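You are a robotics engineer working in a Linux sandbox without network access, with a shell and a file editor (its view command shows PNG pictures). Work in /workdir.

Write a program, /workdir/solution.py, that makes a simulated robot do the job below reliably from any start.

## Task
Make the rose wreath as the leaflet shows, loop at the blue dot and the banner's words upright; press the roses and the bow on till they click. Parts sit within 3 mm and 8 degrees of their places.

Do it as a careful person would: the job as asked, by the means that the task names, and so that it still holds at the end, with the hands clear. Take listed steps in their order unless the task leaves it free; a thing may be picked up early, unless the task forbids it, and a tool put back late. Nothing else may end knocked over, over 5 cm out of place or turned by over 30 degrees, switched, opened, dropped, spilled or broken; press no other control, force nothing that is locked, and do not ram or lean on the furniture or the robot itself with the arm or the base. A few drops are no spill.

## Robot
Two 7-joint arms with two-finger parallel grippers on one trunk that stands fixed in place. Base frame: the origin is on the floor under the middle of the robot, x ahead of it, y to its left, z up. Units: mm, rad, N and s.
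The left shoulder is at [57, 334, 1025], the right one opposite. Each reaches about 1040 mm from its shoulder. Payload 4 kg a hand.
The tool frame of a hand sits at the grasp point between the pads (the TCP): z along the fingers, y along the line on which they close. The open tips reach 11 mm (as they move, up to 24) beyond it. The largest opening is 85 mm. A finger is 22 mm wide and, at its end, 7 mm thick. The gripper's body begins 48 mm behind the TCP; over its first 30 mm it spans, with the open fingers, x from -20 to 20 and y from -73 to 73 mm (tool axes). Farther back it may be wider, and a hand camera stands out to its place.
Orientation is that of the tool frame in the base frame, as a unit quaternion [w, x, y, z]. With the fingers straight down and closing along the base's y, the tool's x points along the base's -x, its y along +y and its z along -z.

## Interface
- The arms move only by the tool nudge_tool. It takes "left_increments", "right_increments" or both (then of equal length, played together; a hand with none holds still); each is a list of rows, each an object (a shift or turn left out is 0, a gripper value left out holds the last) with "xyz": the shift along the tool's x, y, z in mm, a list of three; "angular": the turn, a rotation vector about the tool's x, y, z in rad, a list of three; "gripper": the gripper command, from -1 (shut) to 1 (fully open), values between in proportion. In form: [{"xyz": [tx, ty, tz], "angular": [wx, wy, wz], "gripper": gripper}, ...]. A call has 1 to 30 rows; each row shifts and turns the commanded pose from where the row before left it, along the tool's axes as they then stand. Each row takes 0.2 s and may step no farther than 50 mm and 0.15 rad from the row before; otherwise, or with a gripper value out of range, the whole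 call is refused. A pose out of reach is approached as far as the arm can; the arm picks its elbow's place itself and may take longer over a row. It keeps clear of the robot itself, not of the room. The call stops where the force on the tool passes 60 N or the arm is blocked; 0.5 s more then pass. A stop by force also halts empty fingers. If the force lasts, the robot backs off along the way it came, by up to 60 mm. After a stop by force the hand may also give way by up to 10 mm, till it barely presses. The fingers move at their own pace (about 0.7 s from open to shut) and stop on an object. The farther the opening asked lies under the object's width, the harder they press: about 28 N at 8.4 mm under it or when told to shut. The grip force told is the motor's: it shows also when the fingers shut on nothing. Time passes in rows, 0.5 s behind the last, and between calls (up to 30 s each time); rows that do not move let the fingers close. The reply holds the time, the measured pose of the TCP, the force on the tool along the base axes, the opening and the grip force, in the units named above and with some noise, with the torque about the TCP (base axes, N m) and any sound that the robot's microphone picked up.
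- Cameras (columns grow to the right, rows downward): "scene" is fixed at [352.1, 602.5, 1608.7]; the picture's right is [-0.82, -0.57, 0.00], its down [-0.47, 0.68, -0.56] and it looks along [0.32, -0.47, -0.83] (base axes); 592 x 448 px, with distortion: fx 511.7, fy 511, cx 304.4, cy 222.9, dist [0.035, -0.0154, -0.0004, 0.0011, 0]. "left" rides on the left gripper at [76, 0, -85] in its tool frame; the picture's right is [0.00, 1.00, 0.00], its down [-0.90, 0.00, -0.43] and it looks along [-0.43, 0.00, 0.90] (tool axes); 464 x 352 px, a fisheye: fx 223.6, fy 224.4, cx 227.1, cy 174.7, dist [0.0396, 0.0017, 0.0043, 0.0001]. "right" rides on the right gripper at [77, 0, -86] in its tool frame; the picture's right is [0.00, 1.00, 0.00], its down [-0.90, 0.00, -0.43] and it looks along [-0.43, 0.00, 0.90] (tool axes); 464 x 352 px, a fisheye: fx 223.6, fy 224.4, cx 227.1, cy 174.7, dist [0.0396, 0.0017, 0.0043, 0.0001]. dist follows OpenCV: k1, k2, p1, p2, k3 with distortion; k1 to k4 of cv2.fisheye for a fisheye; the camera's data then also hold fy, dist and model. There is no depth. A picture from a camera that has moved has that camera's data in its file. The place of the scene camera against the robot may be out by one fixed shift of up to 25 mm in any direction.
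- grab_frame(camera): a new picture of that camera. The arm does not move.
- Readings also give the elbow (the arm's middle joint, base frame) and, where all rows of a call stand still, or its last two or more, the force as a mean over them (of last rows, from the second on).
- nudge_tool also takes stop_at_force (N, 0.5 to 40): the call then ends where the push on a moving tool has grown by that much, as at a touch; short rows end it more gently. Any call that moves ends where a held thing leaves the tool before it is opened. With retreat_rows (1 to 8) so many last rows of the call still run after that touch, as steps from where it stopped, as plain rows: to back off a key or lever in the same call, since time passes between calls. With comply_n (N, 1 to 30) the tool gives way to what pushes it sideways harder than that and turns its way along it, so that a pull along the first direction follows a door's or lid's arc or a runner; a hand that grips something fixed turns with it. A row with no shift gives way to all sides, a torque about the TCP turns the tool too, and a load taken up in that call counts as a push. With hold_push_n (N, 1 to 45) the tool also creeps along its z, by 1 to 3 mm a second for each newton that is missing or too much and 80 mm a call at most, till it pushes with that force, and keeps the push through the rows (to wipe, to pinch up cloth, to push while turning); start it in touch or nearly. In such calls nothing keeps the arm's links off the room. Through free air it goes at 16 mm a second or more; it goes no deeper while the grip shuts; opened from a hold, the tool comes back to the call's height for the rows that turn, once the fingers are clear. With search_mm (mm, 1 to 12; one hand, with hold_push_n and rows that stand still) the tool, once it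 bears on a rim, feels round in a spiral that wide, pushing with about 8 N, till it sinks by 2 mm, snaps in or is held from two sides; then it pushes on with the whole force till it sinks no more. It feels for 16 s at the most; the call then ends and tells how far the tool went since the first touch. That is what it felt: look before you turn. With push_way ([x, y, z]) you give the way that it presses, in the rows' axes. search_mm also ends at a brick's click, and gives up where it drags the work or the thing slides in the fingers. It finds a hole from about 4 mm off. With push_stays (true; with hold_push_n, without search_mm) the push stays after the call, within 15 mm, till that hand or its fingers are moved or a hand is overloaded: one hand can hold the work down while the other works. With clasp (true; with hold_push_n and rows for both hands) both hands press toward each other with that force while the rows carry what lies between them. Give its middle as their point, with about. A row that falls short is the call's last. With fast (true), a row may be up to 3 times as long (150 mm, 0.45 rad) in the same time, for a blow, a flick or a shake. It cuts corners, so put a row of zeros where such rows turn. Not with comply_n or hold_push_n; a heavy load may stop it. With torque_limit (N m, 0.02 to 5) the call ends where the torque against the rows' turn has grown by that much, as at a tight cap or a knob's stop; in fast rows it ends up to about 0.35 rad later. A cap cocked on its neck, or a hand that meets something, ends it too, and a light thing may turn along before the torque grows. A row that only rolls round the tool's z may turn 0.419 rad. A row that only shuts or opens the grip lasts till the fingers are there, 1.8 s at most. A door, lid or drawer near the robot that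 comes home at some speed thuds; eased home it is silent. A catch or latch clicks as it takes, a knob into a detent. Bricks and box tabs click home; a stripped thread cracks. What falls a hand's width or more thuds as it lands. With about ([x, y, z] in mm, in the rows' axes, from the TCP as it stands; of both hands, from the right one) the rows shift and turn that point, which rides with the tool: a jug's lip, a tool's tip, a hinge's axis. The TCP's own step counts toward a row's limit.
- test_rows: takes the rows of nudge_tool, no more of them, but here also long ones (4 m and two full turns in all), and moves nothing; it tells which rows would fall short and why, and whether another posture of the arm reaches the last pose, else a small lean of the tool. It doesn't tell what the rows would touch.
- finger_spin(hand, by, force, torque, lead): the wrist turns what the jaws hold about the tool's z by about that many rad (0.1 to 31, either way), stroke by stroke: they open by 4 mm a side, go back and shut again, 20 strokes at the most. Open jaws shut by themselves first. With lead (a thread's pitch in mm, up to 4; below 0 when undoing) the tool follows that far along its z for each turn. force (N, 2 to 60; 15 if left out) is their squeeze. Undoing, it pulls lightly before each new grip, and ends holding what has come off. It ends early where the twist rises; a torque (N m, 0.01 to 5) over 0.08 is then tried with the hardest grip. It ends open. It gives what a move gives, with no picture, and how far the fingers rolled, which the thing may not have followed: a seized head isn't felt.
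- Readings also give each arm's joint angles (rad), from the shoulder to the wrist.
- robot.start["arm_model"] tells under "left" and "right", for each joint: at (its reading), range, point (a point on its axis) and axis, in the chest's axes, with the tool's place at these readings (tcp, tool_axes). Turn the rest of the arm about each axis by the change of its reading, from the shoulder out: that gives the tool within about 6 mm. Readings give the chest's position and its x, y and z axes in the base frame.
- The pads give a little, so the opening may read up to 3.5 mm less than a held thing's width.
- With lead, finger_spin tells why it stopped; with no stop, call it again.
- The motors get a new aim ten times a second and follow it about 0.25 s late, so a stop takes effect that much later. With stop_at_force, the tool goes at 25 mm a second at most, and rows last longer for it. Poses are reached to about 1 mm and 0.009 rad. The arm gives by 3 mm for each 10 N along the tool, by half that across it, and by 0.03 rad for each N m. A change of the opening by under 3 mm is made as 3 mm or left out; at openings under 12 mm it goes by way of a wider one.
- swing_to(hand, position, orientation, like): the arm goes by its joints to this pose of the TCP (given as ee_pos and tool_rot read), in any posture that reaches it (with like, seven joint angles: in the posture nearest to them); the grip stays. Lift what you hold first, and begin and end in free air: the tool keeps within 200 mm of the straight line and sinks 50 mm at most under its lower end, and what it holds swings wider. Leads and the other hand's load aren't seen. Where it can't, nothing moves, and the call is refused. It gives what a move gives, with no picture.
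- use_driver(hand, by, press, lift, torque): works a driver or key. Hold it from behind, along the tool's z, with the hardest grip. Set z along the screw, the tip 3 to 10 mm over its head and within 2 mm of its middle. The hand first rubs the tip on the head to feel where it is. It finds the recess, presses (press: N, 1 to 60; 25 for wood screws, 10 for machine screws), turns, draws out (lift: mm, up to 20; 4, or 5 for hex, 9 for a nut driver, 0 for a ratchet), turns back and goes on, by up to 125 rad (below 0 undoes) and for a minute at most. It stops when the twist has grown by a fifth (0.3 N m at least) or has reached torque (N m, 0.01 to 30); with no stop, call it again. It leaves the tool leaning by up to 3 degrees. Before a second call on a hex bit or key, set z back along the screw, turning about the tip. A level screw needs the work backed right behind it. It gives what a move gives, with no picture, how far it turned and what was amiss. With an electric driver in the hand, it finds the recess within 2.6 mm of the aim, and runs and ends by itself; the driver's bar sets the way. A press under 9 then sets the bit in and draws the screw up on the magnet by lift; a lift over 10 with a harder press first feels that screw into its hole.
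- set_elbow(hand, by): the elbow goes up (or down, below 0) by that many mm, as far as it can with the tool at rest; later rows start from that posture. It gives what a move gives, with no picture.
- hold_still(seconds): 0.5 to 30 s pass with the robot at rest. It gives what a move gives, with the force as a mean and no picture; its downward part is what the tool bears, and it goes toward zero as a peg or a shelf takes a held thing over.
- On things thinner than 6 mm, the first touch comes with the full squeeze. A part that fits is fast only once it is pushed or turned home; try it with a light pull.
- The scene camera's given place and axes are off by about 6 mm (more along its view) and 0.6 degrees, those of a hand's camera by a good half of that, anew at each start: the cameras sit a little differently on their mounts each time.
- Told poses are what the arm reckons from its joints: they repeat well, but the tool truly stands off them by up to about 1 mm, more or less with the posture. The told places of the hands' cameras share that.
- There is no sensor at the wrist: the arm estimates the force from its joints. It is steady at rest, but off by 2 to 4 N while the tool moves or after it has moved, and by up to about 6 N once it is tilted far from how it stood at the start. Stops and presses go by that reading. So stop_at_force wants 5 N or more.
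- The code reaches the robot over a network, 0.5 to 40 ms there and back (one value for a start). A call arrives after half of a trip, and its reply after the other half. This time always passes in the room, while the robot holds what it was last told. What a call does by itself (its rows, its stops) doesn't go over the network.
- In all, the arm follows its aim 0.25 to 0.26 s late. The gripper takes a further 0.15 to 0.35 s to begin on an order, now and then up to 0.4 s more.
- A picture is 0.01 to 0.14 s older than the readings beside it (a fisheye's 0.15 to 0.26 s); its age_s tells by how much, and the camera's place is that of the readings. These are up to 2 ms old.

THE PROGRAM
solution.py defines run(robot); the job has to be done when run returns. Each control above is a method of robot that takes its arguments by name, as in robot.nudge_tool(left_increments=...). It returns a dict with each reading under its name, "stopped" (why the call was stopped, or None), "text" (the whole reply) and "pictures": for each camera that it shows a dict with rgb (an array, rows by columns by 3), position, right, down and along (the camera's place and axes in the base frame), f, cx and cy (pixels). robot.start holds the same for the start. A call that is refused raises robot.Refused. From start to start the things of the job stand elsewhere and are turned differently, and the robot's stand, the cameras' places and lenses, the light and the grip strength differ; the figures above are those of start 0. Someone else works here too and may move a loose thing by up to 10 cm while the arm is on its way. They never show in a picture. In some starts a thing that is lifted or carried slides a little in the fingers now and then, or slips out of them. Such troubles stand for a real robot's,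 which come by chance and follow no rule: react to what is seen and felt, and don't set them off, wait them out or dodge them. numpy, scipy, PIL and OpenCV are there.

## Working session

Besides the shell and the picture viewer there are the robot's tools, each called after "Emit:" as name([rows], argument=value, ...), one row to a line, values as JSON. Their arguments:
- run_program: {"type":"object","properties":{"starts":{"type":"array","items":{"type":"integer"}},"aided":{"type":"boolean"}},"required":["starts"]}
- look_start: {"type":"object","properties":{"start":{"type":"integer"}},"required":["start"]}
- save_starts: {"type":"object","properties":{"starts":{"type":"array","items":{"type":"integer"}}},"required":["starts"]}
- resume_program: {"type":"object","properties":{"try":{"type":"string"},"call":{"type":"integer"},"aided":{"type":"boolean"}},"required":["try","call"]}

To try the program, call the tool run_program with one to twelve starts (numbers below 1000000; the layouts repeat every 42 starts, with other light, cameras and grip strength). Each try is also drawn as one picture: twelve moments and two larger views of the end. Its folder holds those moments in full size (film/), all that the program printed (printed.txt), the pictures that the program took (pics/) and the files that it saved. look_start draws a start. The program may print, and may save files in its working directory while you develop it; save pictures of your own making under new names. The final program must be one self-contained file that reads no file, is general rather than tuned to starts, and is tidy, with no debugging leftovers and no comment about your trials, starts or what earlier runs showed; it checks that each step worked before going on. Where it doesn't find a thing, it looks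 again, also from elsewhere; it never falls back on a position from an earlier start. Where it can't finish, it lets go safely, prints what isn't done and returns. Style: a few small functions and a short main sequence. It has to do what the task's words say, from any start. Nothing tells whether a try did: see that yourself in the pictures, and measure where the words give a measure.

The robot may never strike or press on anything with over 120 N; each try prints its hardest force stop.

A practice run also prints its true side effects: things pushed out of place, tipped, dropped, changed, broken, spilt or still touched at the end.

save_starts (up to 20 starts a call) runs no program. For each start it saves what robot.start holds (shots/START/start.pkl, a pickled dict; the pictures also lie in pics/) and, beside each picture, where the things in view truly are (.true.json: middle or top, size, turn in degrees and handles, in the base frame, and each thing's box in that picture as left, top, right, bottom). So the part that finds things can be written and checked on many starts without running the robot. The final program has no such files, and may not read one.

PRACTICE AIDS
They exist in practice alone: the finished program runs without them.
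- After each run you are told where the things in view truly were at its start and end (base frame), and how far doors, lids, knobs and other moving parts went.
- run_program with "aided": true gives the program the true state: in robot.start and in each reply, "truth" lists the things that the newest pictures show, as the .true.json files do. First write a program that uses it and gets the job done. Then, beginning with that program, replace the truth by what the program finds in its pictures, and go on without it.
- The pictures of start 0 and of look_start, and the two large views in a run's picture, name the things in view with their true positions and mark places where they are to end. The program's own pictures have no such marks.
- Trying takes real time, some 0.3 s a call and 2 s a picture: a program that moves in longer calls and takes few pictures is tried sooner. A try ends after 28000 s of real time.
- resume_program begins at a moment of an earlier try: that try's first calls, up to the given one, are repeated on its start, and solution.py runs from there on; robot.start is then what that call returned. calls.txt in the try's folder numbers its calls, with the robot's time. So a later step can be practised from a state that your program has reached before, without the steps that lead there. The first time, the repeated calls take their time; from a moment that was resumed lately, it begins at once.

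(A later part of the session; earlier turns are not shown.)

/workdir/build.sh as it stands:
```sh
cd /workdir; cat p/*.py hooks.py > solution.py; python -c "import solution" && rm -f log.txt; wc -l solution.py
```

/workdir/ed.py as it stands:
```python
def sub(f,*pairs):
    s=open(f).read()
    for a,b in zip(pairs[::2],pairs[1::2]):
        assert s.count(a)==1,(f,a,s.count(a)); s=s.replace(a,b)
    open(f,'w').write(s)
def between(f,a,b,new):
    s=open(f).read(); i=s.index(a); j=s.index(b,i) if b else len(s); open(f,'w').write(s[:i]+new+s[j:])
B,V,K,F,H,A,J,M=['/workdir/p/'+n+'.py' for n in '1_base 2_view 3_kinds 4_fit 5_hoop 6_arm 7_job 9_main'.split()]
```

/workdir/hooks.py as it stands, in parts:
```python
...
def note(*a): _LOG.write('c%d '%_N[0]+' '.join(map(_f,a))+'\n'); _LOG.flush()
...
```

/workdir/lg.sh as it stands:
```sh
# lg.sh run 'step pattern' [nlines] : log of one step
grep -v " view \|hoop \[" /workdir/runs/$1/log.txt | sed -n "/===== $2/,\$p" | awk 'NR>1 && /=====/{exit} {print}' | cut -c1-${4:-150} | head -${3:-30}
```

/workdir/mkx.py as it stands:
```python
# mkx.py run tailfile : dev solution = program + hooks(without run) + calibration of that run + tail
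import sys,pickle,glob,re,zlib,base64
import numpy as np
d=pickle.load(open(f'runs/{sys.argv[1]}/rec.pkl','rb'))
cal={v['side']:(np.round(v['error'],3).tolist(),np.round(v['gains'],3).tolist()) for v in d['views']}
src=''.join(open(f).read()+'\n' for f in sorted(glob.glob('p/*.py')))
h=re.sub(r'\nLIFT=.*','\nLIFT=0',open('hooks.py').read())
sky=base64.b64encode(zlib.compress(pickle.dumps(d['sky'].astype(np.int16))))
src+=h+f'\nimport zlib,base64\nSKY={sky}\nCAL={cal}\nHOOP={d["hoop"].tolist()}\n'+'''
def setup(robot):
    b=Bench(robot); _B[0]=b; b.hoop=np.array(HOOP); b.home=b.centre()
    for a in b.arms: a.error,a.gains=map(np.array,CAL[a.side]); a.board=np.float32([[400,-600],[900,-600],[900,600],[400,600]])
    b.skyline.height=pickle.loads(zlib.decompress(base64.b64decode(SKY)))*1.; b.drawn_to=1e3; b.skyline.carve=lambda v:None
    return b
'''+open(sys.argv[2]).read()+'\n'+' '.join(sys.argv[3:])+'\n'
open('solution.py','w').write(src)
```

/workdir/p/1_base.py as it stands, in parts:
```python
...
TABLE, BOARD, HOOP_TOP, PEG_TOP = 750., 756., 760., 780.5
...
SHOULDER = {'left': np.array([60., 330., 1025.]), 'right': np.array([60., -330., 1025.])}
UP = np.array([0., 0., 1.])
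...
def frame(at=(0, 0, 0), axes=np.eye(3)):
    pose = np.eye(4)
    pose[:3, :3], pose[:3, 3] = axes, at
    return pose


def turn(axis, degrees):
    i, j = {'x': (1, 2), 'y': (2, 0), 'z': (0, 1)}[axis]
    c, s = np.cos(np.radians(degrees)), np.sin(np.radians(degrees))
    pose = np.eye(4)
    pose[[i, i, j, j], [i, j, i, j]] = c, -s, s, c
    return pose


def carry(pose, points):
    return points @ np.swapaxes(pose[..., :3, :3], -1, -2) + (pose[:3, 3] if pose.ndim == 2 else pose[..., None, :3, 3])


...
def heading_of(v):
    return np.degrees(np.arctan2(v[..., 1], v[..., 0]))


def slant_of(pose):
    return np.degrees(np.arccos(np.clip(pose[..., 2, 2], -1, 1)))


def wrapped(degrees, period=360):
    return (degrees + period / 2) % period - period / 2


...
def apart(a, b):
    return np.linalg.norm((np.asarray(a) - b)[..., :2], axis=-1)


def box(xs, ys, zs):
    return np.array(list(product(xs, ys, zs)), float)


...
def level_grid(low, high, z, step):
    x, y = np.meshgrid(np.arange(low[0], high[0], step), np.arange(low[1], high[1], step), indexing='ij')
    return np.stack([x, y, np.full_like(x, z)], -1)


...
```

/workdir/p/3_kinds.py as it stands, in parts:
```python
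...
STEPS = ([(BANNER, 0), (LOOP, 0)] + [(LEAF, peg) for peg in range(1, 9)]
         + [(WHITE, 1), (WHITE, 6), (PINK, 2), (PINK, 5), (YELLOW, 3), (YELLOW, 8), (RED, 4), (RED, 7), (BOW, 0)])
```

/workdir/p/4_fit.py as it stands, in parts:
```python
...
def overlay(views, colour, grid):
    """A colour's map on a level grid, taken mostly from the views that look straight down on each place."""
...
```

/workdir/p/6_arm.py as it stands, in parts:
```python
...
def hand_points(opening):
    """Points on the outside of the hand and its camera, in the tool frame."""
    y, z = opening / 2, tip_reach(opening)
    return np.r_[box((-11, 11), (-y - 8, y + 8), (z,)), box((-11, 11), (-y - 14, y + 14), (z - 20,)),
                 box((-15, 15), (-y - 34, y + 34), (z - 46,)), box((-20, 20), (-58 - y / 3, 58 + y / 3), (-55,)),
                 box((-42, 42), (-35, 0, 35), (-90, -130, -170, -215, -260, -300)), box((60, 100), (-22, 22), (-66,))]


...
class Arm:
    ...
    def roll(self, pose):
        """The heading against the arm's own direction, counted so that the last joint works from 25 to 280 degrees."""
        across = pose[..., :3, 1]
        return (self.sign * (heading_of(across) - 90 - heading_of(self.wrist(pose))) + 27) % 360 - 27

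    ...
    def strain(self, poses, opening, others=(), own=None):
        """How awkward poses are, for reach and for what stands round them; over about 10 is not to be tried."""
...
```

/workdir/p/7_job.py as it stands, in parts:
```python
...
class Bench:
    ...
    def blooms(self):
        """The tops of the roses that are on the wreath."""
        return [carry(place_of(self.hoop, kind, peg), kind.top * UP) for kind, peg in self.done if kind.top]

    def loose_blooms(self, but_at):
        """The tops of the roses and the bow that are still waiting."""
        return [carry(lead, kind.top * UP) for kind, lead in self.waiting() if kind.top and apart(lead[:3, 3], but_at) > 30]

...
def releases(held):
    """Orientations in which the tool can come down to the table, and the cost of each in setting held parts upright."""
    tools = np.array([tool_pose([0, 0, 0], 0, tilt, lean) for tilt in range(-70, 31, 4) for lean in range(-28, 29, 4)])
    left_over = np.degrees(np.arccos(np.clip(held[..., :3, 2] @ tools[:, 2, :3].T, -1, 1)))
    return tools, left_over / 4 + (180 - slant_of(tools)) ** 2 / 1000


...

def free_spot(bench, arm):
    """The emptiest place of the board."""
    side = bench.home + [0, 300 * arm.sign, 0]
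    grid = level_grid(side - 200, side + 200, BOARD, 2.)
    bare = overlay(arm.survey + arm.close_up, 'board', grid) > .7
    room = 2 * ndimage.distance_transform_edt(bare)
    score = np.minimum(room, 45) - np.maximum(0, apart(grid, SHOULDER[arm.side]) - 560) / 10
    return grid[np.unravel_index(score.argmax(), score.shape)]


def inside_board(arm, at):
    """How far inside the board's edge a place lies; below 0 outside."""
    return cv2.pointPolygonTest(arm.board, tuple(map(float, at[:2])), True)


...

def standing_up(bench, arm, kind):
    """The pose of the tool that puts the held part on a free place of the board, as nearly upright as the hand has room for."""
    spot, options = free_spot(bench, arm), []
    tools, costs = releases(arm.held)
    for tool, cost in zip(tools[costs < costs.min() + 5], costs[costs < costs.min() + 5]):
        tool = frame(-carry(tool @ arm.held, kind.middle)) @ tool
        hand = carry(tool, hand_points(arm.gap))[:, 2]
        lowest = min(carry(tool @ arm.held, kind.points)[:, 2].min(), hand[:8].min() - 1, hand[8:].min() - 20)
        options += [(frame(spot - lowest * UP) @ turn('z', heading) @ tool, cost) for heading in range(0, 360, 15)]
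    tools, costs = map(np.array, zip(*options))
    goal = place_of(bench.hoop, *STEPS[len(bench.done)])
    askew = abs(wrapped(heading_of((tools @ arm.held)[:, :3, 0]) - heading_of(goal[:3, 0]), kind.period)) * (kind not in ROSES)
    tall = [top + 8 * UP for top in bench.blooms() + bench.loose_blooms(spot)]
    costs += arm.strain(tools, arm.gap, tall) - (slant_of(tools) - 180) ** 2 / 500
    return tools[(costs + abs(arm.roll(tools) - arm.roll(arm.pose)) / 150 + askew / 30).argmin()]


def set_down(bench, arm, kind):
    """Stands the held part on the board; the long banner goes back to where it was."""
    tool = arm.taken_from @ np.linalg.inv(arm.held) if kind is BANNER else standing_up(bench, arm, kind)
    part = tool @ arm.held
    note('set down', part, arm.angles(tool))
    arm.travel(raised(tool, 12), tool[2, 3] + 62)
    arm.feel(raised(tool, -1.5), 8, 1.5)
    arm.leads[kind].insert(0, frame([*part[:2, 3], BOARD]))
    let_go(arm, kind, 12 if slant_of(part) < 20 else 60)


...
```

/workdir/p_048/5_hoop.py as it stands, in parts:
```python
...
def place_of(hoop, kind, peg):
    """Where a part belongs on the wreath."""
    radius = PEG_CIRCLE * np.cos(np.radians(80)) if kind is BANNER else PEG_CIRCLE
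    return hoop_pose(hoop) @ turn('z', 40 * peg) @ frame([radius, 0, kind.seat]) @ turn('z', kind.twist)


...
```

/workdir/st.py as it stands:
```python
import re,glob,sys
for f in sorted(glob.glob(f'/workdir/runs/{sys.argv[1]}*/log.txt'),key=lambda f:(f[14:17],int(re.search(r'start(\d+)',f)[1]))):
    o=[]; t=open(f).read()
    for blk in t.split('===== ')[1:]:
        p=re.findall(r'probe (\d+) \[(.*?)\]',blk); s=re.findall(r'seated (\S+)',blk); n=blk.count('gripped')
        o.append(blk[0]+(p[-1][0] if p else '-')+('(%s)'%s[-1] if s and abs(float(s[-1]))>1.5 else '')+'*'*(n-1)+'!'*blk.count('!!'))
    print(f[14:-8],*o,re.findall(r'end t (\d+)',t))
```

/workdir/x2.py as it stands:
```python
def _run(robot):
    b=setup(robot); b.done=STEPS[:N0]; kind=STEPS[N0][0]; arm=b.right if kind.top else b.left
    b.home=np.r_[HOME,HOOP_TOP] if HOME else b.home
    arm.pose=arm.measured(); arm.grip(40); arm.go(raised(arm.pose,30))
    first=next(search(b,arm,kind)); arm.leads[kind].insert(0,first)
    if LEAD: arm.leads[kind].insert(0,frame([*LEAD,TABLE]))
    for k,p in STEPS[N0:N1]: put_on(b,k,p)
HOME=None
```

```bash
cd /workdir; cp -r p p_057; python - <<'E'
from ed import *
between(J,'def free_spot(bench, arm):','def inside_board','''def free_spots(bench, arm):
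    """Yields the emptiest places of the board, each with a cost for being cramped or far off."""
    side = bench.home + [0, 300 * arm.sign, 0]
    grid = level_grid(side - 200, side + 200, BOARD, 2.)
    room = 2 * ndimage.distance_transform_edt(overlay(arm.survey + arm.close_up, 'board', grid) > .7)
    costs = np.maximum(0, 45 - room) ** 2 / 25 + np.maximum(0, apart(grid, SHOULDER[arm.side]) - 560) / 20
    for _ in range(10):
        best = np.unravel_index(costs.argmin(), costs.shape)
        yield grid[best], costs[best]
        costs[apart(grid, grid[best]) < 25] = np.inf


''')
between(J,'def standing_up(','def set_down','''def standing_up(bench, arm, kind):
    """The pose of the tool that puts the held part on a free place of the board, as nearly upright as the hand has room for."""
    spots, options = list(free_spots(bench, arm)), []
    tools, costs = releases(arm.held)
    for tool, cost in zip(tools[costs < costs.min() + 5], costs[costs < costs.min() + 5]):
        tool = frame(-carry(tool @ arm.held, kind.middle)) @ tool
        hand = carry(tool, hand_points(arm.gap))[:, 2]
        lowest = min(carry(tool @ arm.held, kind.points)[:, 2].min(), hand[:8].min() - 1, hand[8:].min() - 20)
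        options += [(frame(spot - lowest * UP) @ turn('z', heading) @ tool, cost + cramped)
                    for (spot, cramped), heading in product(spots, range(0, 360, 15))]
    tools, costs = map(np.array, zip(*options))
    goal = place_of(bench.hoop, *STEPS[len(bench.done)])
    askew = abs(wrapped(heading_of((tools @ arm.held)[:, :3, 0]) - heading_of(goal[:3, 0]), kind.period)) * (kind not in ROSES)
    tall = [top + 12 * UP for top in bench.blooms() + bench.loose_blooms(arm.taken_from[:3, 3])]
    costs += 3 * (arm.strain(tools, arm.gap, tall) - (slant_of(tools) - 180) ** 2 / 500)
    note('standing', len(costs), costs.min(), [round(c, 1) for _, c in spots])
    return tools[(costs + abs(arm.roll(tools) - arm.roll(arm.pose)) / 150 + askew / 30).argmin()]


''')
sub(A,"box((-20, 20), (-58 - y / 3, 58 + y / 3), (-55,)),","box((-20, 20), np.linspace(-1, 1, 5) * (58 + y / 3), (-55,)),")
E
python mkx.py 055_start13 x2.py 'N0,N1,LEAD,HOME=11,12,None,(630,-39)'
```

```text
(no output)
```

Emit:
resume_program(try="055_start13", call=518)

```text
start 13: the program ran to its end; ended at 908 s after 73 calls; force stops 0; side effects: none; picture: runs/058_start13/film.png
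truly, at the start (base frame, mm): wreath hoop middle [630.0, -39.0, 765.0], turned -83.0 degrees; greeting banner middle [748.0, 261.0, 769.0], turned -89.0 degrees; hanging loop middle [656.0, 169.0, 769.0], turned -179.0 degrees; leaf pair middle [535.0, 347.0, 768.0], turned -89.0 degrees; leaf pair middle [538.0, 255.0, 768.0], turned -89.0 degrees; leaf pair middle [540.0, 163.0, 768.0], turned -89.0 degrees; leaf pair middle [593.0, 349.0, 768.0], turned -89.0 degrees; leaf pair middle [596.0, 257.0, 768.0], turned -89.0 degrees; leaf pair middle [598.0, 165.0, 768.0], turned -89.0 degrees; leaf pair middle [651.0, 350.0, 768.0], turned -89.0 degrees; leaf pair middle [654.0, 258.0, 768.0], turned -89.0 degrees; wreath rose middle [705.0, -349.0, 774.0], turned -16.0 degrees; wreath rose middle [553.0, -210.0, 774.0], turned -94.0 degrees; wreath rose middle [788.0, -329.0, 774.0], turned -69.0 degrees; wreath rose middle [499.0, -434.0, 774.0], turned 55.0 degrees; wreath rose middle [598.0, -420.0, 774.0], turned 129.0 degrees
truly, at the end (base frame, mm): wreath hoop middle [622.0, -40.0, 765.0], turned -83.0 degrees; greeting banner middle [638.0, -37.0, 761.0], turned -83.0 degrees; hanging loop middle [733.0, -27.0, 765.0], turned -84.0 degrees; leaf pair middle [531.0, -19.0, 767.0], turned 7.0 degrees; leaf pair middle [627.0, 53.0, 767.0], turned -72.0 degrees; leaf pair middle [566.0, 35.0, 767.0], turned -33.0 degrees; leaf pair middle [699.0, -90.0, 767.0], turned -12.0 degrees; leaf pair middle [539.0, -82.0, 767.0], turned -134.0 degrees; leaf pair middle [685.0, 28.0, 767.0], turned -113.0 degrees; leaf pair middle [585.0, -125.0, 767.0], turned -93.0 degrees; leaf pair middle [649.0, -128.0, 767.0], turned -52.0 degrees; wreath rose middle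 [685.0, 28.0, 789.0], turned 40.0 degrees; wreath rose middle [553.0, -210.0, 774.0], turned -94.0 degrees; wreath rose middle [788.0, -329.0, 774.0], turned -69.0 degrees; wreath rose middle [499.0, -434.0, 774.0], turned 55.0 degrees; wreath rose middle [598.0, -420.0, 774.0], turned 129.0 degrees
```

```bash
cd /workdir; grep -v "view\|pinch\|press\|hoop" runs/058_start13/log.txt | cut -c1-200
```

```text
c11 ===== white rose 6 t 788.70
c12 poor <980.0 -403.0 756.0|48.0 0.0 0.0> inf
c15 first <793.0 -225.9 758.7|-13.0 64.1 6.5> 0.15
c22 tries (0.162, 64) (0.165, 65) (0.168, 61) (0.17, 62) (0.174, 60) (0.176, 60) (0.177, 64) (0.193, 59)
c22 plan white rose <795.2 -225.8 755.5|35.1 51.8 46.6> 0.16 False 26.36 0.00 58 [-195.6 5.4 -33.0]
c24 plan white rose <795.2 -225.9 755.3|40.9 45.7 50.0> 0.17 False 27.92 0.00 58 [-191.2 15.9 -21.1]
c26 plan white rose <795.3 -225.9 755.2|38.7 46.1 48.8> 0.17 False 26.78 0.00 58 [-192.2 14.5 -21.7]
c31 gripped 42.80 11.80
c32 standing 30960 7.88 [np.float64(0.0), np.float64(0.0), np.float64(0.0), np.float64(0.0), np.float64(0.0), np.float64(0.2), np.float64(1.6), np.float64(2.6), np.float64(2.9), np.float64(3.2)]
c32 set down <594.4 -270.1 757.6|105.4 13.7 3.5> [-90.0 66.0 -0.0]
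c39 first <594.8 -272.1 756.0|23.2 -0.1 0.3> 0.02
c46 tries (0.027, 0) (0.027, 1) (0.027, 2) (0.028, 0) (0.028, 1) (0.662, 160)
c46 plan white rose <594.2 -272.8 755.4|95.1 1.0 1.3> 0.03 True 0.01 0.00 58 [-174.9 0.0 0.0]
c48 plan white rose <594.9 -272.4 756.0|94.2 0.0 0.0> 0.03 True 0.01 0.00 58 [-175.8 0.0 0.0]
c55 gripped 42.40 12.10
c58 drift 0.00 0.76
c58 peg [-0.8 1.0 0.0] 0.54 [0.5 -0.0 9.4]
c63 probe 0 [0.0 0.0 0.0] -0.70 [-0.4 2.1 2.7] 14.70
c64 seated -0.50 [-0.8 1.0 2.8]
c65 drift 0.00 0.66
c65 on peg <0.1 0.0 1.3|-134.8 0.1 -0.1>
c68 check <-0.9 0.1 1.5|8.9 0.2 -0.0> 0.03
c72    event None snap 
c73 end t 907.80
```

```bash
cd /workdir; sed -i 's/^LIFT=.*/LIFT=0/' hooks.py; sh build.sh
```

```text
1610 solution.py
```

Emit:
run_program(starts=[210,215,227,234,235,239,241,244,247,249])

```text
start 210: the program ran to its end; ended at 1024 s after 723 calls; force stops 0; side effects: none; picture: runs/059_start210/film.png
truly, at the start (base frame, mm): wreath hoop middle [693.0, 67.0, 765.0], turned -90.0 degrees; greeting banner middle [790.0, 343.0, 769.0], turned -93.0 degrees; hanging loop middle [691.0, 260.0, 769.0], turned 177.0 degrees; leaf pair middle [585.0, 447.0, 768.0], turned -93.0 degrees; leaf pair middle [580.0, 355.0, 768.0], turned -93.0 degrees; leaf pair middle [575.0, 263.0, 768.0], turned -93.0 degrees; leaf pair middle [643.0, 444.0, 768.0], turned -93.0 degrees; leaf pair middle [638.0, 352.0, 768.0], turned -93.0 degrees; leaf pair middle [633.0, 260.0, 768.0], turned -93.0 degrees; leaf pair middle [701.0, 440.0, 768.0], turned -93.0 degrees; leaf pair middle [696.0, 348.0, 768.0], turned -93.0 degrees; wreath rose middle [674.0, -269.0, 774.0], turned 123.0 degrees; wreath rose middle [574.0, -117.0, 774.0],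 turned 135.0 degrees; wreath rose middle [833.0, -239.0, 774.0], turned 122.0 degrees; wreath rose middle [586.0, -329.0, 774.0], turned -95.0 degrees; wreath rose middle [662.0, -356.0, 774.0], turned -17.0 degrees
truly, at the end (base frame, mm): wreath hoop middle [620.0, 68.0, 765.0], turned -90.0 degrees; greeting banner middle [636.0, 68.0, 761.0], turned -90.0 degrees; hanging loop middle [731.0, 68.0, 765.0], turned -90.0 degrees; leaf pair middle [574.0, 148.0, 767.0], turned -39.0 degrees; leaf pair middle [636.0, 159.0, 767.0], turned 100.0 degrees; leaf pair middle [532.0, 100.0, 767.0], turned 1.0 degrees; leaf pair middle [691.0, 128.0, 767.0], turned -120.0 degrees; leaf pair middle [691.0, 8.0, 767.0], turned -20.0 degrees; leaf pair middle [533.0, 36.0, 767.0], turned -140.0 degrees; leaf pair middle [635.0, -24.0, 767.0], turned -59.0 degrees; leaf pair middle [573.0, -12.0, 767.0], turned -100.0 degrees; wreath rose middle [691.0, 127.0, 789.0], turned 25.0 degrees; wreath rose middle [532.0, 36.0, 789.0], turned 157.0 degrees; wreath rose middle [691.0, 8.0, 789.0], turned 141.0 degrees; wreath rose middle [636.0, -24.0, 789.0], turned -37.0 degrees; wreath rose middle [636.0, 159.0, 789.0], turned -113.0 degrees
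Peg 0: the right arm was stopped: stopped in row 5 (right hand): the held thing left the tool; the commanded pose is now the measured one.
Peg 0: the bow has left the fingers.

start 215: the program ran to its end; ended at 788 s after 580 calls; force stops 0; side effects: none; picture: runs/059_start215/film.png
truly, at the start (base frame, mm): wreath hoop middle [537.0, -86.0, 765.0], turned -86.0 degrees; greeting banner middle [635.0, 205.0, 769.0], turned -90.0 degrees; hanging loop middle [541.0, 116.0, 769.0], turned 180.0 degrees; leaf pair middle [425.0, 297.0, 768.0], turned -90.0 degrees; leaf pair middle [425.0, 205.0, 768.0], turned -90.0 degrees; leaf pair middle [425.0, 113.0, 768.0], turned -90.0 degrees; leaf pair middle [483.0, 297.0, 768.0], turned -90.0 degrees; leaf pair middle [483.0, 205.0, 768.0], turned -90.0 degrees; leaf pair middle [483.0, 113.0, 768.0], turned -90.0 degrees; leaf pair middle [541.0, 297.0, 768.0], turned -90.0 degrees; leaf pair middle [541.0, 205.0, 768.0], turned -90.0 degrees; wreath rose middle [563.0, -384.0, 774.0], turned 45.0 degrees; wreath rose middle [428.0, -257.0, 774.0], turned -128.0 degrees; wreath rose middle [663.0, -386.0, 774.0], turned 59.0 degrees; wreath rose middle [472.0, -489.0, 774.0], turned -177.0 degrees; wreath rose middle [545.0, -485.0, 774.0], turned -90.0 degrees
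truly, at the end (base frame, mm): wreath hoop middle [536.0, -86.0, 765.0], turned -86.0 degrees; greeting banner middle [552.0, -85.0, 761.0], turned -86.0 degrees; hanging loop middle [647.0, -79.0, 765.0], turned -86.0 degrees; leaf pair middle [451.0, -123.0, 767.0], turned -136.0 degrees; leaf pair middle [446.0, -60.0, 767.0], turned -176.0 degrees; leaf pair middle [495.0, -169.0, 767.0], turned -96.0 degrees; leaf pair middle [484.0, -9.0, 767.0], turned -36.0 degrees; leaf pair middle [603.0, -22.0, 767.0], turned -116.0 degrees; leaf pair middle [546.0, 6.0, 767.0], turned -76.0 degrees; leaf pair middle [559.0, -177.0, 767.0], turned -57.0 degrees; leaf pair middle [611.0, -141.0, 767.0], turned -15.0 degrees; wreath rose middle [603.0, -22.0, 789.0], turned 79.0 degrees; wreath rose middle [451.0, -124.0, 789.0], turned -113.0 degrees; wreath rose middle [611.0, -141.0, 789.0], turned 86.0 degrees; wreath rose middle [447.0, -60.0, 789.0], turned 162.0 degrees; wreath rose middle [546.0, 6.0, 789.0], turned -41.0 degrees

start 227: the program ran to its end; ended at 777 s after 575 calls; force stops 0; side effects: none; picture: runs/059_start227/film.png
truly, at the start (base frame, mm): wreath hoop middle [578.0, 70.0, 765.0], turned -92.0 degrees; greeting banner middle [635.0, 355.0, 769.0], turned -90.0 degrees; hanging loop middle [541.0, 266.0, 769.0], turned 180.0 degrees; leaf pair middle [425.0, 447.0, 768.0], turned -90.0 degrees; leaf pair middle [425.0, 355.0, 768.0], turned -90.0 degrees; leaf pair middle [425.0, 263.0, 768.0], turned -90.0 degrees; leaf pair middle [483.0, 447.0, 768.0], turned -90.0 degrees; leaf pair middle [483.0, 355.0, 768.0], turned -90.0 degrees; leaf pair middle [483.0, 263.0, 768.0], turned -90.0 degrees; leaf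 pair middle [541.0, 447.0, 768.0], turned -90.0 degrees; leaf pair middle [541.0, 355.0, 768.0], turned -90.0 degrees; wreath rose middle [487.0, -181.0, 774.0], turned -104.0 degrees; wreath rose middle [437.0, -109.0, 774.0], turned 94.0 degrees; wreath rose middle [610.0, -248.0, 774.0], turned -99.0 degrees; wreath rose middle [462.0, -299.0, 774.0], turned -15.0 degrees; wreath rose middle [544.0, -275.0, 774.0], turned -104.0 degrees
truly, at the end (base frame, mm): wreath hoop middle [577.0, 71.0, 765.0], turned -92.0 degrees; greeting banner middle [593.0, 71.0, 761.0], turned -92.0 degrees; hanging loop middle [688.0, 68.0, 765.0], turned -91.0 degrees; leaf pair middle [532.0, 153.0, 767.0], turned -42.0 degrees; leaf pair middle [488.0, 42.0, 767.0], turned -141.0 degrees; leaf pair middle [590.0, -21.0, 767.0], turned -61.0 degrees; leaf pair middle [649.0, 128.0, 767.0], turned -121.0 degrees; leaf pair middle [491.0, 106.0, 767.0], turned -1.0 degrees; leaf pair middle [646.0, 9.0, 767.0], turned -22.0 degrees; leaf pair middle [528.0, -7.0, 767.0], turned -101.0 degrees; wreath rose middle [650.0, 129.0, 789.0], turned 170.0 degrees; wreath rose middle [596.0, 162.0, 789.0], turned 18.0 degrees; wreath rose middle [533.0, 153.0, 789.0], turned -66.0 degrees; wreath rose middle [490.0, 106.0, 789.0], turned -64.0 degrees; wreath rose middle [488.0, 42.0, 789.0], turned -74.0 degrees; wreath rose middle [528.0, -8.0, 789.0], turned 91.0 degrees

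start 234: the program ran to its end; ended at 905 s after 635 calls; force stops 0; side effects: none; picture: runs/059_start234/film.png
truly, at the start (base frame, mm): wreath hoop middle [735.0, -73.0, 765.0], turned -90.0 degrees; greeting banner middle [792.0, 211.0, 769.0], turned -88.0 degrees; hanging loop middle [701.0, 119.0, 769.0], turned -178.0 degrees; leaf pair middle [580.0, 297.0, 768.0], turned -88.0 degrees; leaf pair middle [582.0, 205.0, 768.0], turned -88.0 degrees; leaf pair middle [585.0, 113.0, 768.0], turned -88.0 degrees; leaf pair middle [638.0, 299.0, 768.0], turned -88.0 degrees; leaf pair middle [640.0, 207.0, 768.0], turned -88.0 degrees; leaf pair middle [643.0, 115.0, 768.0], turned -88.0 degrees; leaf pair middle [696.0, 300.0, 768.0], turned -88.0 degrees; leaf pair middle [698.0, 208.0, 768.0], turned -88.0 degrees; wreath rose middle [715.0, -424.0, 774.0], turned 29.0 degrees; wreath rose middle [563.0, -258.0, 774.0], turned -128.0 degrees; wreath rose middle [842.0, -397.0, 774.0], turned 3.0 degrees; wreath rose middle [559.0, -457.0, 774.0], turned 176.0 degrees; wreath rose middle [700.0, -555.0, 765.0], turned 29.0 degrees
truly, at the end (base frame, mm): wreath hoop middle [609.0, -73.0, 765.0], turned -91.0 degrees; greeting banner middle [625.0, -73.0, 761.0], turned -91.0 degrees; hanging loop middle [720.0, -74.0, 765.0], turned -91.0 degrees; leaf pair middle [679.0, -133.0, 767.0], turned -20.0 degrees; leaf pair middle [522.0, -40.0, 767.0], turned 179.0 degrees; leaf pair middle [562.0, -152.0, 767.0], turned -101.0 degrees; leaf pair middle [681.0, -14.0, 767.0], turned -121.0 degrees; leaf pair middle [627.0, 19.0, 767.0], turned -80.0 degrees; leaf pair middle [624.0, -165.0, 767.0], turned -61.0 degrees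; leaf pair middle [521.0, -103.0, 767.0], turned -140.0 degrees; leaf pair middle [564.0, 8.0, 767.0], turned -40.0 degrees; wreath rose middle [681.0, -14.0, 789.0], turned -3.0 degrees; wreath rose middle [626.0, 19.0, 789.0], turned -103.0 degrees; wreath rose middle [679.0, -133.0, 789.0], turned 29.0 degrees; wreath rose middle [624.0, -164.0, 789.0], turned -126.0 degrees; wreath rose middle [521.0, -103.0, 789.0], turned -167.0 degrees

start 235: the program ran to its end; ended at 854 s after 625 calls; force stops 0; side effects: none; picture: runs/059_start235/film.png
truly, at the start (base frame, mm): wreath hoop middle [617.0, -132.0, 765.0], turned 5.0 degrees; greeting banner middle [735.0, 155.0, 769.0], turned -90.0 degrees; hanging loop middle [641.0, 66.0, 769.0], turned 180.0 degrees; leaf pair middle [525.0, 247.0, 768.0], turned -90.0 degrees; leaf pair middle [525.0, 155.0, 768.0], turned -90.0 degrees; leaf pair middle [525.0, 63.0, 768.0], turned -90.0 degrees; leaf pair middle [583.0, 247.0, 768.0], turned -90.0 degrees; leaf pair middle [583.0, 155.0, 768.0], turned -90.0 degrees; leaf pair middle [583.0, 63.0, 768.0], turned -90.0 degrees; leaf pair middle [641.0, 247.0, 768.0], turned -90.0 degrees; leaf pair middle [641.0, 155.0, 768.0], turned -90.0 degrees; wreath rose middle [646.0, -421.0, 774.0], turned 107.0 degrees; wreath rose middle [555.0, -299.0, 774.0], turned -4.0 degrees; wreath rose middle [715.0, -437.0, 774.0], turned 108.0 degrees; wreath rose middle [499.0, -589.0, 768.0], turned -109.0 degrees; wreath rose middle [624.0, -491.0, 774.0], turned 98.0 degrees
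truly, at the end (base frame, mm): wreath hoop middle [565.0, -131.0, 765.0], turned 7.0 degrees; greeting banner middle [563.0, -114.0, 761.0], turned 6.0 degrees; hanging loop middle [553.0, -20.0, 765.0], turned 6.0 degrees; leaf pair middle [650.0, -168.0, 767.0], turned 177.0 degrees; leaf pair middle [654.0, -104.0, 767.0], turned 37.0 degrees; leaf pair middle [617.0, -53.0, 767.0], turned -103.0 degrees; leaf pair middle [473.0, -125.0, 767.0], turned -163.0 degrees; leaf pair middle [491.0, -186.0, 767.0], turned -123.0 degrees; leaf pair middle [544.0, -221.0, 767.0], turned -83.0 degrees; leaf pair middle [498.0, -67.0, 767.0], turned -23.0 degrees; leaf pair middle [607.0, -214.0, 767.0], turned -43.0 degrees; wreath rose middle [651.0, -168.0, 789.0], turned 129.0 degrees; wreath rose middle [607.0, -214.0, 789.0], turned -27.0 degrees; wreath rose middle [490.0, -186.0, 789.0], turned 142.0 degrees; wreath rose middle [654.0, -104.0, 789.0], turned -78.0 degrees; wreath rose middle [472.0, -125.0, 789.0], turned 101.0 degrees

start 239: the program ran to its end; ended at 958 s after 656 calls; force stops 0; side effects: none; picture: runs/059_start239/film.png
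truly, at the start (base frame, mm): wreath hoop middle [636.0, -77.0, 765.0], turned -94.0 degrees; greeting banner middle [732.0, 209.0, 769.0], turned -88.0 degrees; hanging loop middle [641.0, 117.0, 769.0], turned -178.0 degrees; leaf pair middle [520.0, 295.0, 768.0], turned -88.0 degrees; leaf pair middle [522.0, 203.0, 768.0], turned -88.0 degrees; leaf pair middle [525.0, 111.0, 768.0], turned -88.0 degrees; leaf pair middle [578.0, 297.0, 768.0], turned -88.0 degrees; leaf pair middle [580.0, 205.0, 768.0], turned -88.0 degrees; leaf pair middle [583.0, 113.0, 768.0], turned -88.0 degrees; leaf pair middle [636.0, 298.0, 768.0], turned -88.0 degrees; leaf pair middle [638.0, 206.0, 768.0], turned -88.0 degrees; wreath rose middle [627.0, -364.0, 774.0], turned 125.0 degrees; wreath rose middle [487.0, -298.0, 768.0], turned 47.0 degrees; wreath rose middle [725.0, -416.0, 774.0], turned 103.0 degrees; wreath rose middle [578.0, -459.0, 774.0], turned 11.0 degrees; wreath rose middle [675.0, -491.0, 774.0], turned -79.0 degrees
truly, at the end (base frame, mm): wreath hoop middle [607.0, -74.0, 765.0], turned -92.0 degrees; greeting banner middle [623.0, -75.0, 761.0], turned -92.0 degrees; hanging loop middle [718.0, -78.0, 765.0], turned -92.0 degrees; leaf pair middle [676.0, -137.0, 767.0], turned -21.0 degrees; leaf pair middle [620.0, -166.0, 767.0], turned -62.0 degrees; leaf pair middle [518.0, -102.0, 767.0], turned -142.0 degrees; leaf pair middle [627.0, 17.0, 767.0], turned -83.0 degrees; leaf pair middle [564.0, 9.0, 767.0], turned -41.0 degrees; leaf pair middle [558.0, -153.0, 767.0], turned -102.0 degrees; leaf pair middle [521.0, -39.0, 767.0], turned 178.0 degrees; leaf pair middle [681.0, -17.0, 767.0], turned -122.0 degrees; wreath rose middle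 [680.0, -17.0, 789.0], turned 158.0 degrees; wreath rose middle [518.0, -102.0, 789.0], turned 67.0 degrees; wreath rose middle [675.0, -137.0, 789.0], turned 123.0 degrees; wreath rose middle [521.0, -39.0, 789.0], turned -14.0 degrees; wreath rose middle [627.0, 17.0, 789.0], turned -41.0 degrees
Peg 7: the left arm was stopped: stopped in row 5 (left hand): the held thing left the tool; the commanded pose is now the measured one.
Peg 0: the right arm did not get to [ 615. -332.  863.].
Peg 0: the right arm did not get to [579. -75. 960.].
Stopped: 1.0023529411764707 is not a number from -1 to 1.
Not done: bow on peg 0

start 241: the program ran to its end; ended at 883 s after 622 calls; force stops 0; side effects: none; picture: runs/059_start241/film.png
truly, at the start (base frame, mm): wreath hoop middle [696.0, -137.0, 765.0], turned -89.0 degrees; greeting banner middle [735.0, 155.0, 769.0], turned -90.0 degrees; hanging loop middle [641.0, 66.0, 769.0], turned 180.0 degrees; leaf pair middle [525.0, 247.0, 768.0], turned -90.0 degrees; leaf pair middle [525.0, 155.0, 768.0], turned -90.0 degrees; leaf pair middle [525.0, 63.0, 768.0], turned -90.0 degrees; leaf pair middle [583.0, 247.0, 768.0], turned -90.0 degrees; leaf pair middle [583.0, 155.0, 768.0], turned -90.0 degrees; leaf pair middle [583.0, 63.0, 768.0], turned -90.0 degrees; leaf pair middle [641.0, 247.0, 768.0], turned -90.0 degrees; leaf pair middle [641.0, 155.0, 768.0], turned -90.0 degrees; wreath rose middle [591.0, -436.0, 774.0], turned -49.0 degrees; wreath rose middle [557.0, -329.0, 774.0], turned 153.0 degrees; wreath rose middle [692.0, -443.0, 774.0], turned -156.0 degrees; wreath rose middle [531.0, -571.0, 774.0], turned -67.0 degrees; wreath rose middle [650.0, -572.0, 774.0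], turned 175.0 degrees
truly, at the end (base frame, mm): wreath hoop middle [558.0, -136.0, 765.0], turned -89.0 degrees; greeting banner middle [574.0, -136.0, 761.0], turned -89.0 degrees; hanging loop middle [670.0, -134.0, 765.0], turned -89.0 degrees; leaf pair middle [471.0, -170.0, 767.0], turned -138.0 degrees; leaf pair middle [470.0, -106.0, 767.0], turned -178.0 degrees; leaf pair middle [509.0, -57.0, 767.0], turned -39.0 degrees; leaf pair middle [513.0, -217.0, 767.0], turned -99.0 degrees; leaf pair middle [630.0, -194.0, 767.0], turned -19.0 degrees; leaf pair middle [575.0, -227.0, 767.0], turned -59.0 degrees; leaf pair middle [572.0, -45.0, 767.0], turned -79.0 degrees; leaf pair middle [628.0, -75.0, 767.0], turned -119.0 degrees; wreath rose middle [628.0, -75.0, 789.0], turned -8.0 degrees; wreath rose middle [573.0, -44.0, 789.0], turned -158.0 degrees; wreath rose middle [510.0, -57.0, 789.0], turned -118.0 degrees; wreath rose middle [576.0, -228.0, 789.0], turned -69.0 degrees; wreath rose middle [471.0, -170.0, 789.0], turned -145.0 degrees

start 244: the program ran to its end; ended at 1063 s after 736 calls; force stops 0; side effects: none; picture: runs/059_start244/film.png
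truly, at the start (base frame, mm): wreath hoop middle [689.0, -9.0, 765.0], turned -89.0 degrees; greeting banner middle [784.0, 288.0, 769.0], turned -97.0 degrees; hanging loop middle [679.0, 212.0, 769.0], turned 173.0 degrees; leaf pair middle [588.0, 406.0, 768.0], turned -97.0 degrees; leaf pair middle [576.0, 315.0, 768.0], turned -97.0 degrees; leaf pair middle [564.0, 224.0, 768.0], turned -97.0 degrees; leaf pair middle [645.0, 399.0, 768.0], turned -97.0 degrees; leaf pair middle [633.0, 307.0, 768.0], turned -97.0 degrees; leaf pair middle [621.0, 216.0, 768.0], turned -97.0 degrees; leaf pair middle [703.0, 391.0, 768.0], turned -97.0 degrees; leaf pair middle [691.0, 300.0, 768.0], turned -97.0 degrees; wreath rose middle [691.0, -276.0, 774.0], turned 132.0 degrees; wreath rose middle [570.0, -189.0, 774.0], turned -89.0 degrees; wreath rose middle [769.0, -309.0, 774.0], turned -117.0 degrees; wreath rose middle [591.0, -410.0, 774.0], turned -55.0 degrees; wreath rose middle [693.0, -418.0, 774.0], turned 147.0 degrees
truly, at the end (base frame, mm): wreath hoop middle [620.0, -10.0, 765.0], turned -89.0 degrees; greeting banner middle [636.0, -10.0, 761.0], turned -89.0 degrees; hanging loop middle [731.0, -8.0, 765.0], turned -89.0 degrees; leaf pair middle [634.0, 81.0, 767.0], turned -77.0 degrees; leaf pair middle [572.0, 69.0, 767.0], turned -39.0 degrees; leaf pair middle [690.0, 51.0, 767.0], turned -118.0 degrees; leaf pair middle [576.0, -92.0, 767.0], turned -99.0 degrees; leaf pair middle [533.0, -44.0, 767.0], turned -139.0 degrees; leaf pair middle [532.0, 20.0, 767.0], turned -179.0 degrees; leaf pair middle [638.0, -102.0, 767.0], turned -59.0 degrees; leaf pair middle [693.0, -69.0, 767.0], turned -19.0 degrees; wreath rose middle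 [690.0, 51.0, 789.0], turned 160.0 degrees; wreath rose middle [635.0, 82.0, 789.0], turned 136.0 degrees; wreath rose middle [572.0, 69.0, 789.0], turned -75.0 degrees; wreath rose middle [532.0, 20.0, 789.0], turned -84.0 degrees; wreath rose middle [533.0, -44.0, 789.0], turned -174.0 degrees
Peg 7: the left arm was stopped: stopped in row 9 (left hand): the held thing left the tool; the commanded pose is now the measured one.
Peg 0: the bow does not sit right.

start 247: the program ran to its end; ended at 1069 s after 731 calls; force stops 0; side effects: none; picture: runs/059_start247/film.png
truly, at the start (base frame, mm): wreath hoop middle [603.0, -47.0, 765.0], turned -99.0 degrees; greeting banner middle [683.0, 256.0, 769.0], turned -90.0 degrees; hanging loop middle [589.0, 166.0, 769.0], turned -180.0 degrees; leaf pair middle [472.0, 347.0, 768.0], turned -90.0 degrees; leaf pair middle [473.0, 255.0, 768.0], turned -90.0 degrees; leaf pair middle [473.0, 163.0, 768.0], turned -90.0 degrees; leaf pair middle [530.0, 347.0, 768.0], turned -90.0 degrees; leaf pair middle [531.0, 255.0, 768.0], turned -90.0 degrees; leaf pair middle [531.0, 163.0, 768.0], turned -90.0 degrees; leaf pair middle [588.0, 347.0, 768.0], turned -90.0 degrees; leaf pair middle [589.0, 255.0, 768.0], turned -90.0 degrees; wreath rose middle [561.0, -345.0, 774.0], turned -117.0 degrees; wreath rose middle [428.0, -274.0, 765.0], turned -96.0 degrees; wreath rose middle [721.0, -386.0, 774.0], turned 82.0 degrees; wreath rose middle [429.0, -447.0, 765.0], turned -68.0 degrees; wreath rose middle [646.0, -425.0, 774.0], turned 33.0 degrees
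truly, at the end (base frame, mm): wreath hoop middle [603.0, -49.0, 765.0], turned -98.0 degrees; greeting banner middle [619.0, -51.0, 761.0], turned -99.0 degrees; hanging loop middle [713.0, -65.0, 765.0], turned -99.0 degrees; leaf pair middle [546.0, -121.0, 767.0], turned -108.0 degrees; leaf pair middle [665.0, -118.0, 767.0], turned -28.0 degrees; leaf pair middle [606.0, -141.0, 767.0], turned -68.0 degrees; leaf pair middle [633.0, 40.0, 767.0], turned -88.0 degrees; leaf pair middle [569.0, 38.0, 767.0], turned -47.0 degrees; leaf pair middle [682.0, 0.0, 767.0], turned -127.0 degrees; leaf pair middle [512.0, -67.0, 767.0], turned -148.0 degrees; leaf pair middle [521.0, -4.0, 767.0], turned -7.0 degrees; wreath rose middle [682.0, 0.0, 789.0], turned -89.0 degrees; wreath rose middle [512.0, -67.0, 789.0], turned -120.0 degrees; wreath rose middle [665.0, -118.0, 789.0], turned 106.0 degrees; wreath rose middle [606.0, -141.0, 789.0], turned -4.0 degrees; wreath rose middle [632.0, 40.0, 789.0], turned 74.0 degrees

start 249: the program ran to its end; ended at 1023 s after 684 calls; force stops 0; side effects: none; picture: runs/059_start249/film.png
truly, at the start (base frame, mm): wreath hoop middle [721.0, -35.0, 765.0], turned -90.0 degrees; greeting banner middle [785.0, 255.0, 769.0], turned -90.0 degrees; hanging loop middle [691.0, 166.0, 769.0], turned 180.0 degrees; leaf pair middle [575.0, 347.0, 768.0], turned -90.0 degrees; leaf pair middle [575.0, 255.0, 768.0], turned -90.0 degrees; leaf pair middle [575.0, 163.0, 768.0], turned -90.0 degrees; leaf pair middle [633.0, 347.0, 768.0], turned -90.0 degrees; leaf pair middle [633.0, 255.0, 768.0], turned -90.0 degrees; leaf pair middle [633.0, 163.0, 768.0], turned -90.0 degrees; leaf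 pair middle [691.0, 347.0, 768.0], turned -90.0 degrees; leaf pair middle [691.0, 255.0, 768.0], turned -90.0 degrees; wreath rose middle [701.0, -376.0, 774.0], turned 94.0 degrees; wreath rose middle [625.0, -269.0, 774.0], turned -119.0 degrees; wreath rose middle [844.0, -394.0, 774.0], turned 20.0 degrees; wreath rose middle [535.0, -496.0, 765.0], turned 103.0 degrees; wreath rose middle [708.0, -463.0, 774.0], turned -2.0 degrees
truly, at the end (base frame, mm): wreath hoop middle [617.0, -47.0, 765.0], turned -85.0 degrees; greeting banner middle [633.0, -45.0, 761.0], turned -85.0 degrees; hanging loop middle [728.0, -37.0, 765.0], turned -85.0 degrees; leaf pair middle [641.0, -136.0, 767.0], turned -54.0 degrees; leaf pair middle [624.0, 45.0, 767.0], turned -77.0 degrees; leaf pair middle [563.0, 30.0, 767.0], turned -35.0 degrees; leaf pair middle [527.0, -23.0, 767.0], turned -174.0 degrees; leaf pair middle [682.0, 19.0, 767.0], turned -115.0 degrees; leaf pair middle [532.0, -86.0, 767.0], turned -135.0 degrees; leaf pair middle [578.0, -131.0, 767.0], turned -94.0 degrees; leaf pair middle [693.0, -100.0, 767.0], turned -15.0 degrees; wreath rose middle [682.0, 19.0, 789.0], turned 3.0 degrees; wreath rose middle [624.0, 46.0, 789.0], turned -96.0 degrees; wreath rose middle [693.0, -100.0, 789.0], turned 48.0 degrees; wreath rose middle [641.0, -136.0, 789.0], turned 173.0 degrees; wreath rose middle [533.0, -86.0, 789.0], turned 31.0 degrees
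Peg 0: the right arm was stopped: stopped in row 9 (right hand): the held thing left the tool; the commanded pose is now the measured one.
```

```bash
cd /workdir; python st.py 059; sh lg.sh 059_start239 'bow 0' 70 260
```

```text
059_start210 b0 l0 l0 l2 l0 l3 l0 l0 l4 l0 w0 w0 p0 p0 y0 y0 r0 r0 b3(2.14)**!! ['1024']
059_start215 b0 l0 l0 l0 l0 l0 l3 l0 l2 l0 w0 w0 p0 p0 y0 y0 r0 r0 b0 ['787']
059_start227 b0 l0 l0 l0 l0 l0 l0 l0 l0 l0 w0 w0 p3 p0 y0 y1 r0 r0 b0 ['776']
059_start234 b0 l0 l2 l0 l0 l0 l0 l0 l0 l0 w0 w0 p0 p0* y3 y0 r0 r0 b0* ['904']
059_start235 b0 l2 l0 l0 l0 l3 l0 l0 l0 l0 w0 w0 p0 p0 y0 y0 r5 r0 b4 ['854']
059_start239 b0 l0 l0 l0 l0 l0 l0 l0 l0*! l0 w0 w0 p0 p0 y0 y0 r0 r0 b-!!!! ['958']
059_start241 b0 l0 l0 l0 l0 l0 l0 l0 l0 l0 w0 w0 p0 p0 y3 y0** r0 r0 b0 ['883']
059_start244 b0 l0 l2 l0 l0 l0 l0 l0 l0*! l0 w6 w0 p0 p0 y0 y0 r0 r0 b0**! ['1063']
059_start247 b4 l0 l0 l0 l2 l0 l0 l0 l0 l0 w0 w0 p0 p0** y0 y0 r0 r0** b0* ['1069']
059_start249 b0 l0 l0 l0 l0 l0 l0 l0 l0 l0 w0 w0 p0 p0 y0 y0 r0 r0** b0*! ['1022']
c559 ===== bow 0 t 778.50
c562 first <835.4 -510.3 750.2|88.7 1.0 -17.0> 0.62
c568 tries (0.189, 174) (0.189, 175) (0.191, 175) (0.192, 174) (0.221, 171) (0.498, 150) (0.693, 25) (0.757, 105)
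c568 plan bow <836.9 -512.9 777.4|-89.2 1.8 175.5> 0.19 False 75.37 0.00 74 [-179.5 2.0 -15.4]
c568 drag [-19.8 19.8 0.0] <843.6 -508.3 802.7|127.5 30.0 180.0>
c572 dragged <829.2 -494.5 800.8|127.1 30.9 179.3> [2.2 -3.7 9.7]
c576 first <818.0 -492.5 751.6|89.2 -2.7 -19.4> 0.62
c582 tries (0.09, 174) (0.091, 174) (0.092, 174) (0.68, 26) (0.684, 25) (0.746, 105) (0.869, 77) (0.954, 128)
c582 plan bow <817.7 -497.6 776.1|-89.4 2.3 175.5> 0.09 False 74.70 5.06 74 [-179.7 2.4 -15.5]
c582 drag [0.0 44.0 0.0] <825.8 -494.6 801.8|127.5 25.0 180.0>
c586 dragged <830.1 -453.6 800.0|127.1 25.7 179.8> [-0.4 -5.2 8.5]
c590 first <818.9 -455.0 751.5|89.0 -1.6 -15.1> 0.62
c596 tries (0.198, 174) (0.2, 174) (0.201, 174) (0.201, 175) (0.202, 174) (0.203, 175) (0.733, 25) (0.736, 25)
c596 plan bow <819.7 -457.7 777.0|-89.9 1.9 175.1> 0.20 False 71.70 4.47 74 [-180.1 1.9 -15.1]
c596 drag [0.0 44.0 0.0] <828.9 -456.8 802.8|142.7 20.0 -180.0>
c600 dragged <832.7 -414.3 800.6|142.3 20.4 180.0> [-2.3 -2.5 6.1]
c604 first <820.9 -414.9 751.3|88.5 -0.5 -14.4> 0.61
c610 tries (0.094, 174) (0.095, 174) (0.096, 175) (0.097, 174) (0.726, 22) (0.731, 23) (0.733, 22) (1.017, 111)
c610 plan bow <821.9 -417.6 775.9|-89.5 1.9 175.2> 0.09 False 43.55 5.48 74 [-179.7 2.0 -15.2]
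c610 drag [-0.0 -44.0 0.0] <831.1 -416.6 801.7|142.8 20.0 180.0>
c614 dragged <839.8 -469.8 776.0|142.8 20.2 179.7> [-1.2 2.9 3.2]
c618 first <819.8 -418.1 750.1|81.1 2.7 -11.9> 0.63
c624 tries (0.109, 174) (0.11, 174) (0.111, 174) (0.112, 174) (0.166, 177) (0.693, 22) (0.808, 46) (0.964, 105)
c624 plan bow <820.6 -417.7 776.2|-97.7 1.0 174.7> 0.11 False 45.53 8.16 74 [-187.9 -1.0 -14.7]
c626 plan bow <820.5 -417.8 776.0|-97.8 0.8 175.9> 0.13 False 44.96 8.17 74 [-188.0 -1.4 -15.9]
c631 pinch 63.50 64.10 0.10
c633 pinch 62.90 62.70 0.00
c635 pinch 62.30 62.70 0.20
c637 pinch 61.70 61.90 0.10
c639 pinch 61.10 60.80 0.10
c641 pinch 60.50 60.80 0.10
c643 pinch 59.90 60.50 1.30
c644 gripped 59.90 7.50
c645 standing 24720 32.35 [np.float64(0.0), np.float64(0.0), np.float64(0.0), np.float64(0.0), np.float64(0.0), np.float64(0.6), np.float64(0.9), np.float64(1.9), np.float64(1.9), np.float64(2.6)]
c645 set down <585.6 -354.7 789.1|-90.2 -24.1 126.6> [-187.4 -21.1 34.1]
c649    event None None OOR right hand out of reach, approached as far as the arm can: row 7 (row 7: joint 6 at its end (1 is at the shoulder); short by 6.0 mm and 0.0 rad)[-0.632, 0.246, -0.379, 1.754, 0.096, 1.159, 2.585][0.183, 1.367, 0.314, 0.351, 0.035, 2
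c649 !! Peg 0: the right arm did not get to [ 615. -332.  863.].
c651    event None None OOR right hand out of reach, approached as far as the arm can: row 4 (row 4: joint 6 at its end (1 is at the shoulder); short by 7.0 mm and 0.0 rad)[-0.632, 0.246, -0.379, 1.754, 0.096, 1.159, 2.585][0.204, 1.321, 0.405, 0.4, -0.035, 2.
c653    event None None OOR right hand out of reach, approached as far as the arm can: row 1 (row 1: joint 6 at its end (1 is at the shoulder); short by 8.0 mm and 0.0 rad)[-0.632, 0.246, -0.379, 1.754, 0.096, 1.159, 2.585][0.208, 1.286, 0.407, 0.417, -0.026, 
c653 !! Peg 0: the right arm did not get to [579. -75. 960.].
c654 !! Stopped: 1.0023529411764707 is not a number from -1 to 1.
c654 !! Not done: bow on peg 0
c656    event None None OOR right hand out of reach, approached as far as the arm can: row 1 (row 1: joint 6 at its end (1 is at the shoulder); short by 9.0 mm and 0.017 rad)[-0.632, 0.246, -0.379, 1.754, 0.096, 1.159, 2.585][0.229, 1.237, 0.463, 0.473, -0.058
c656 end t 958.00
```

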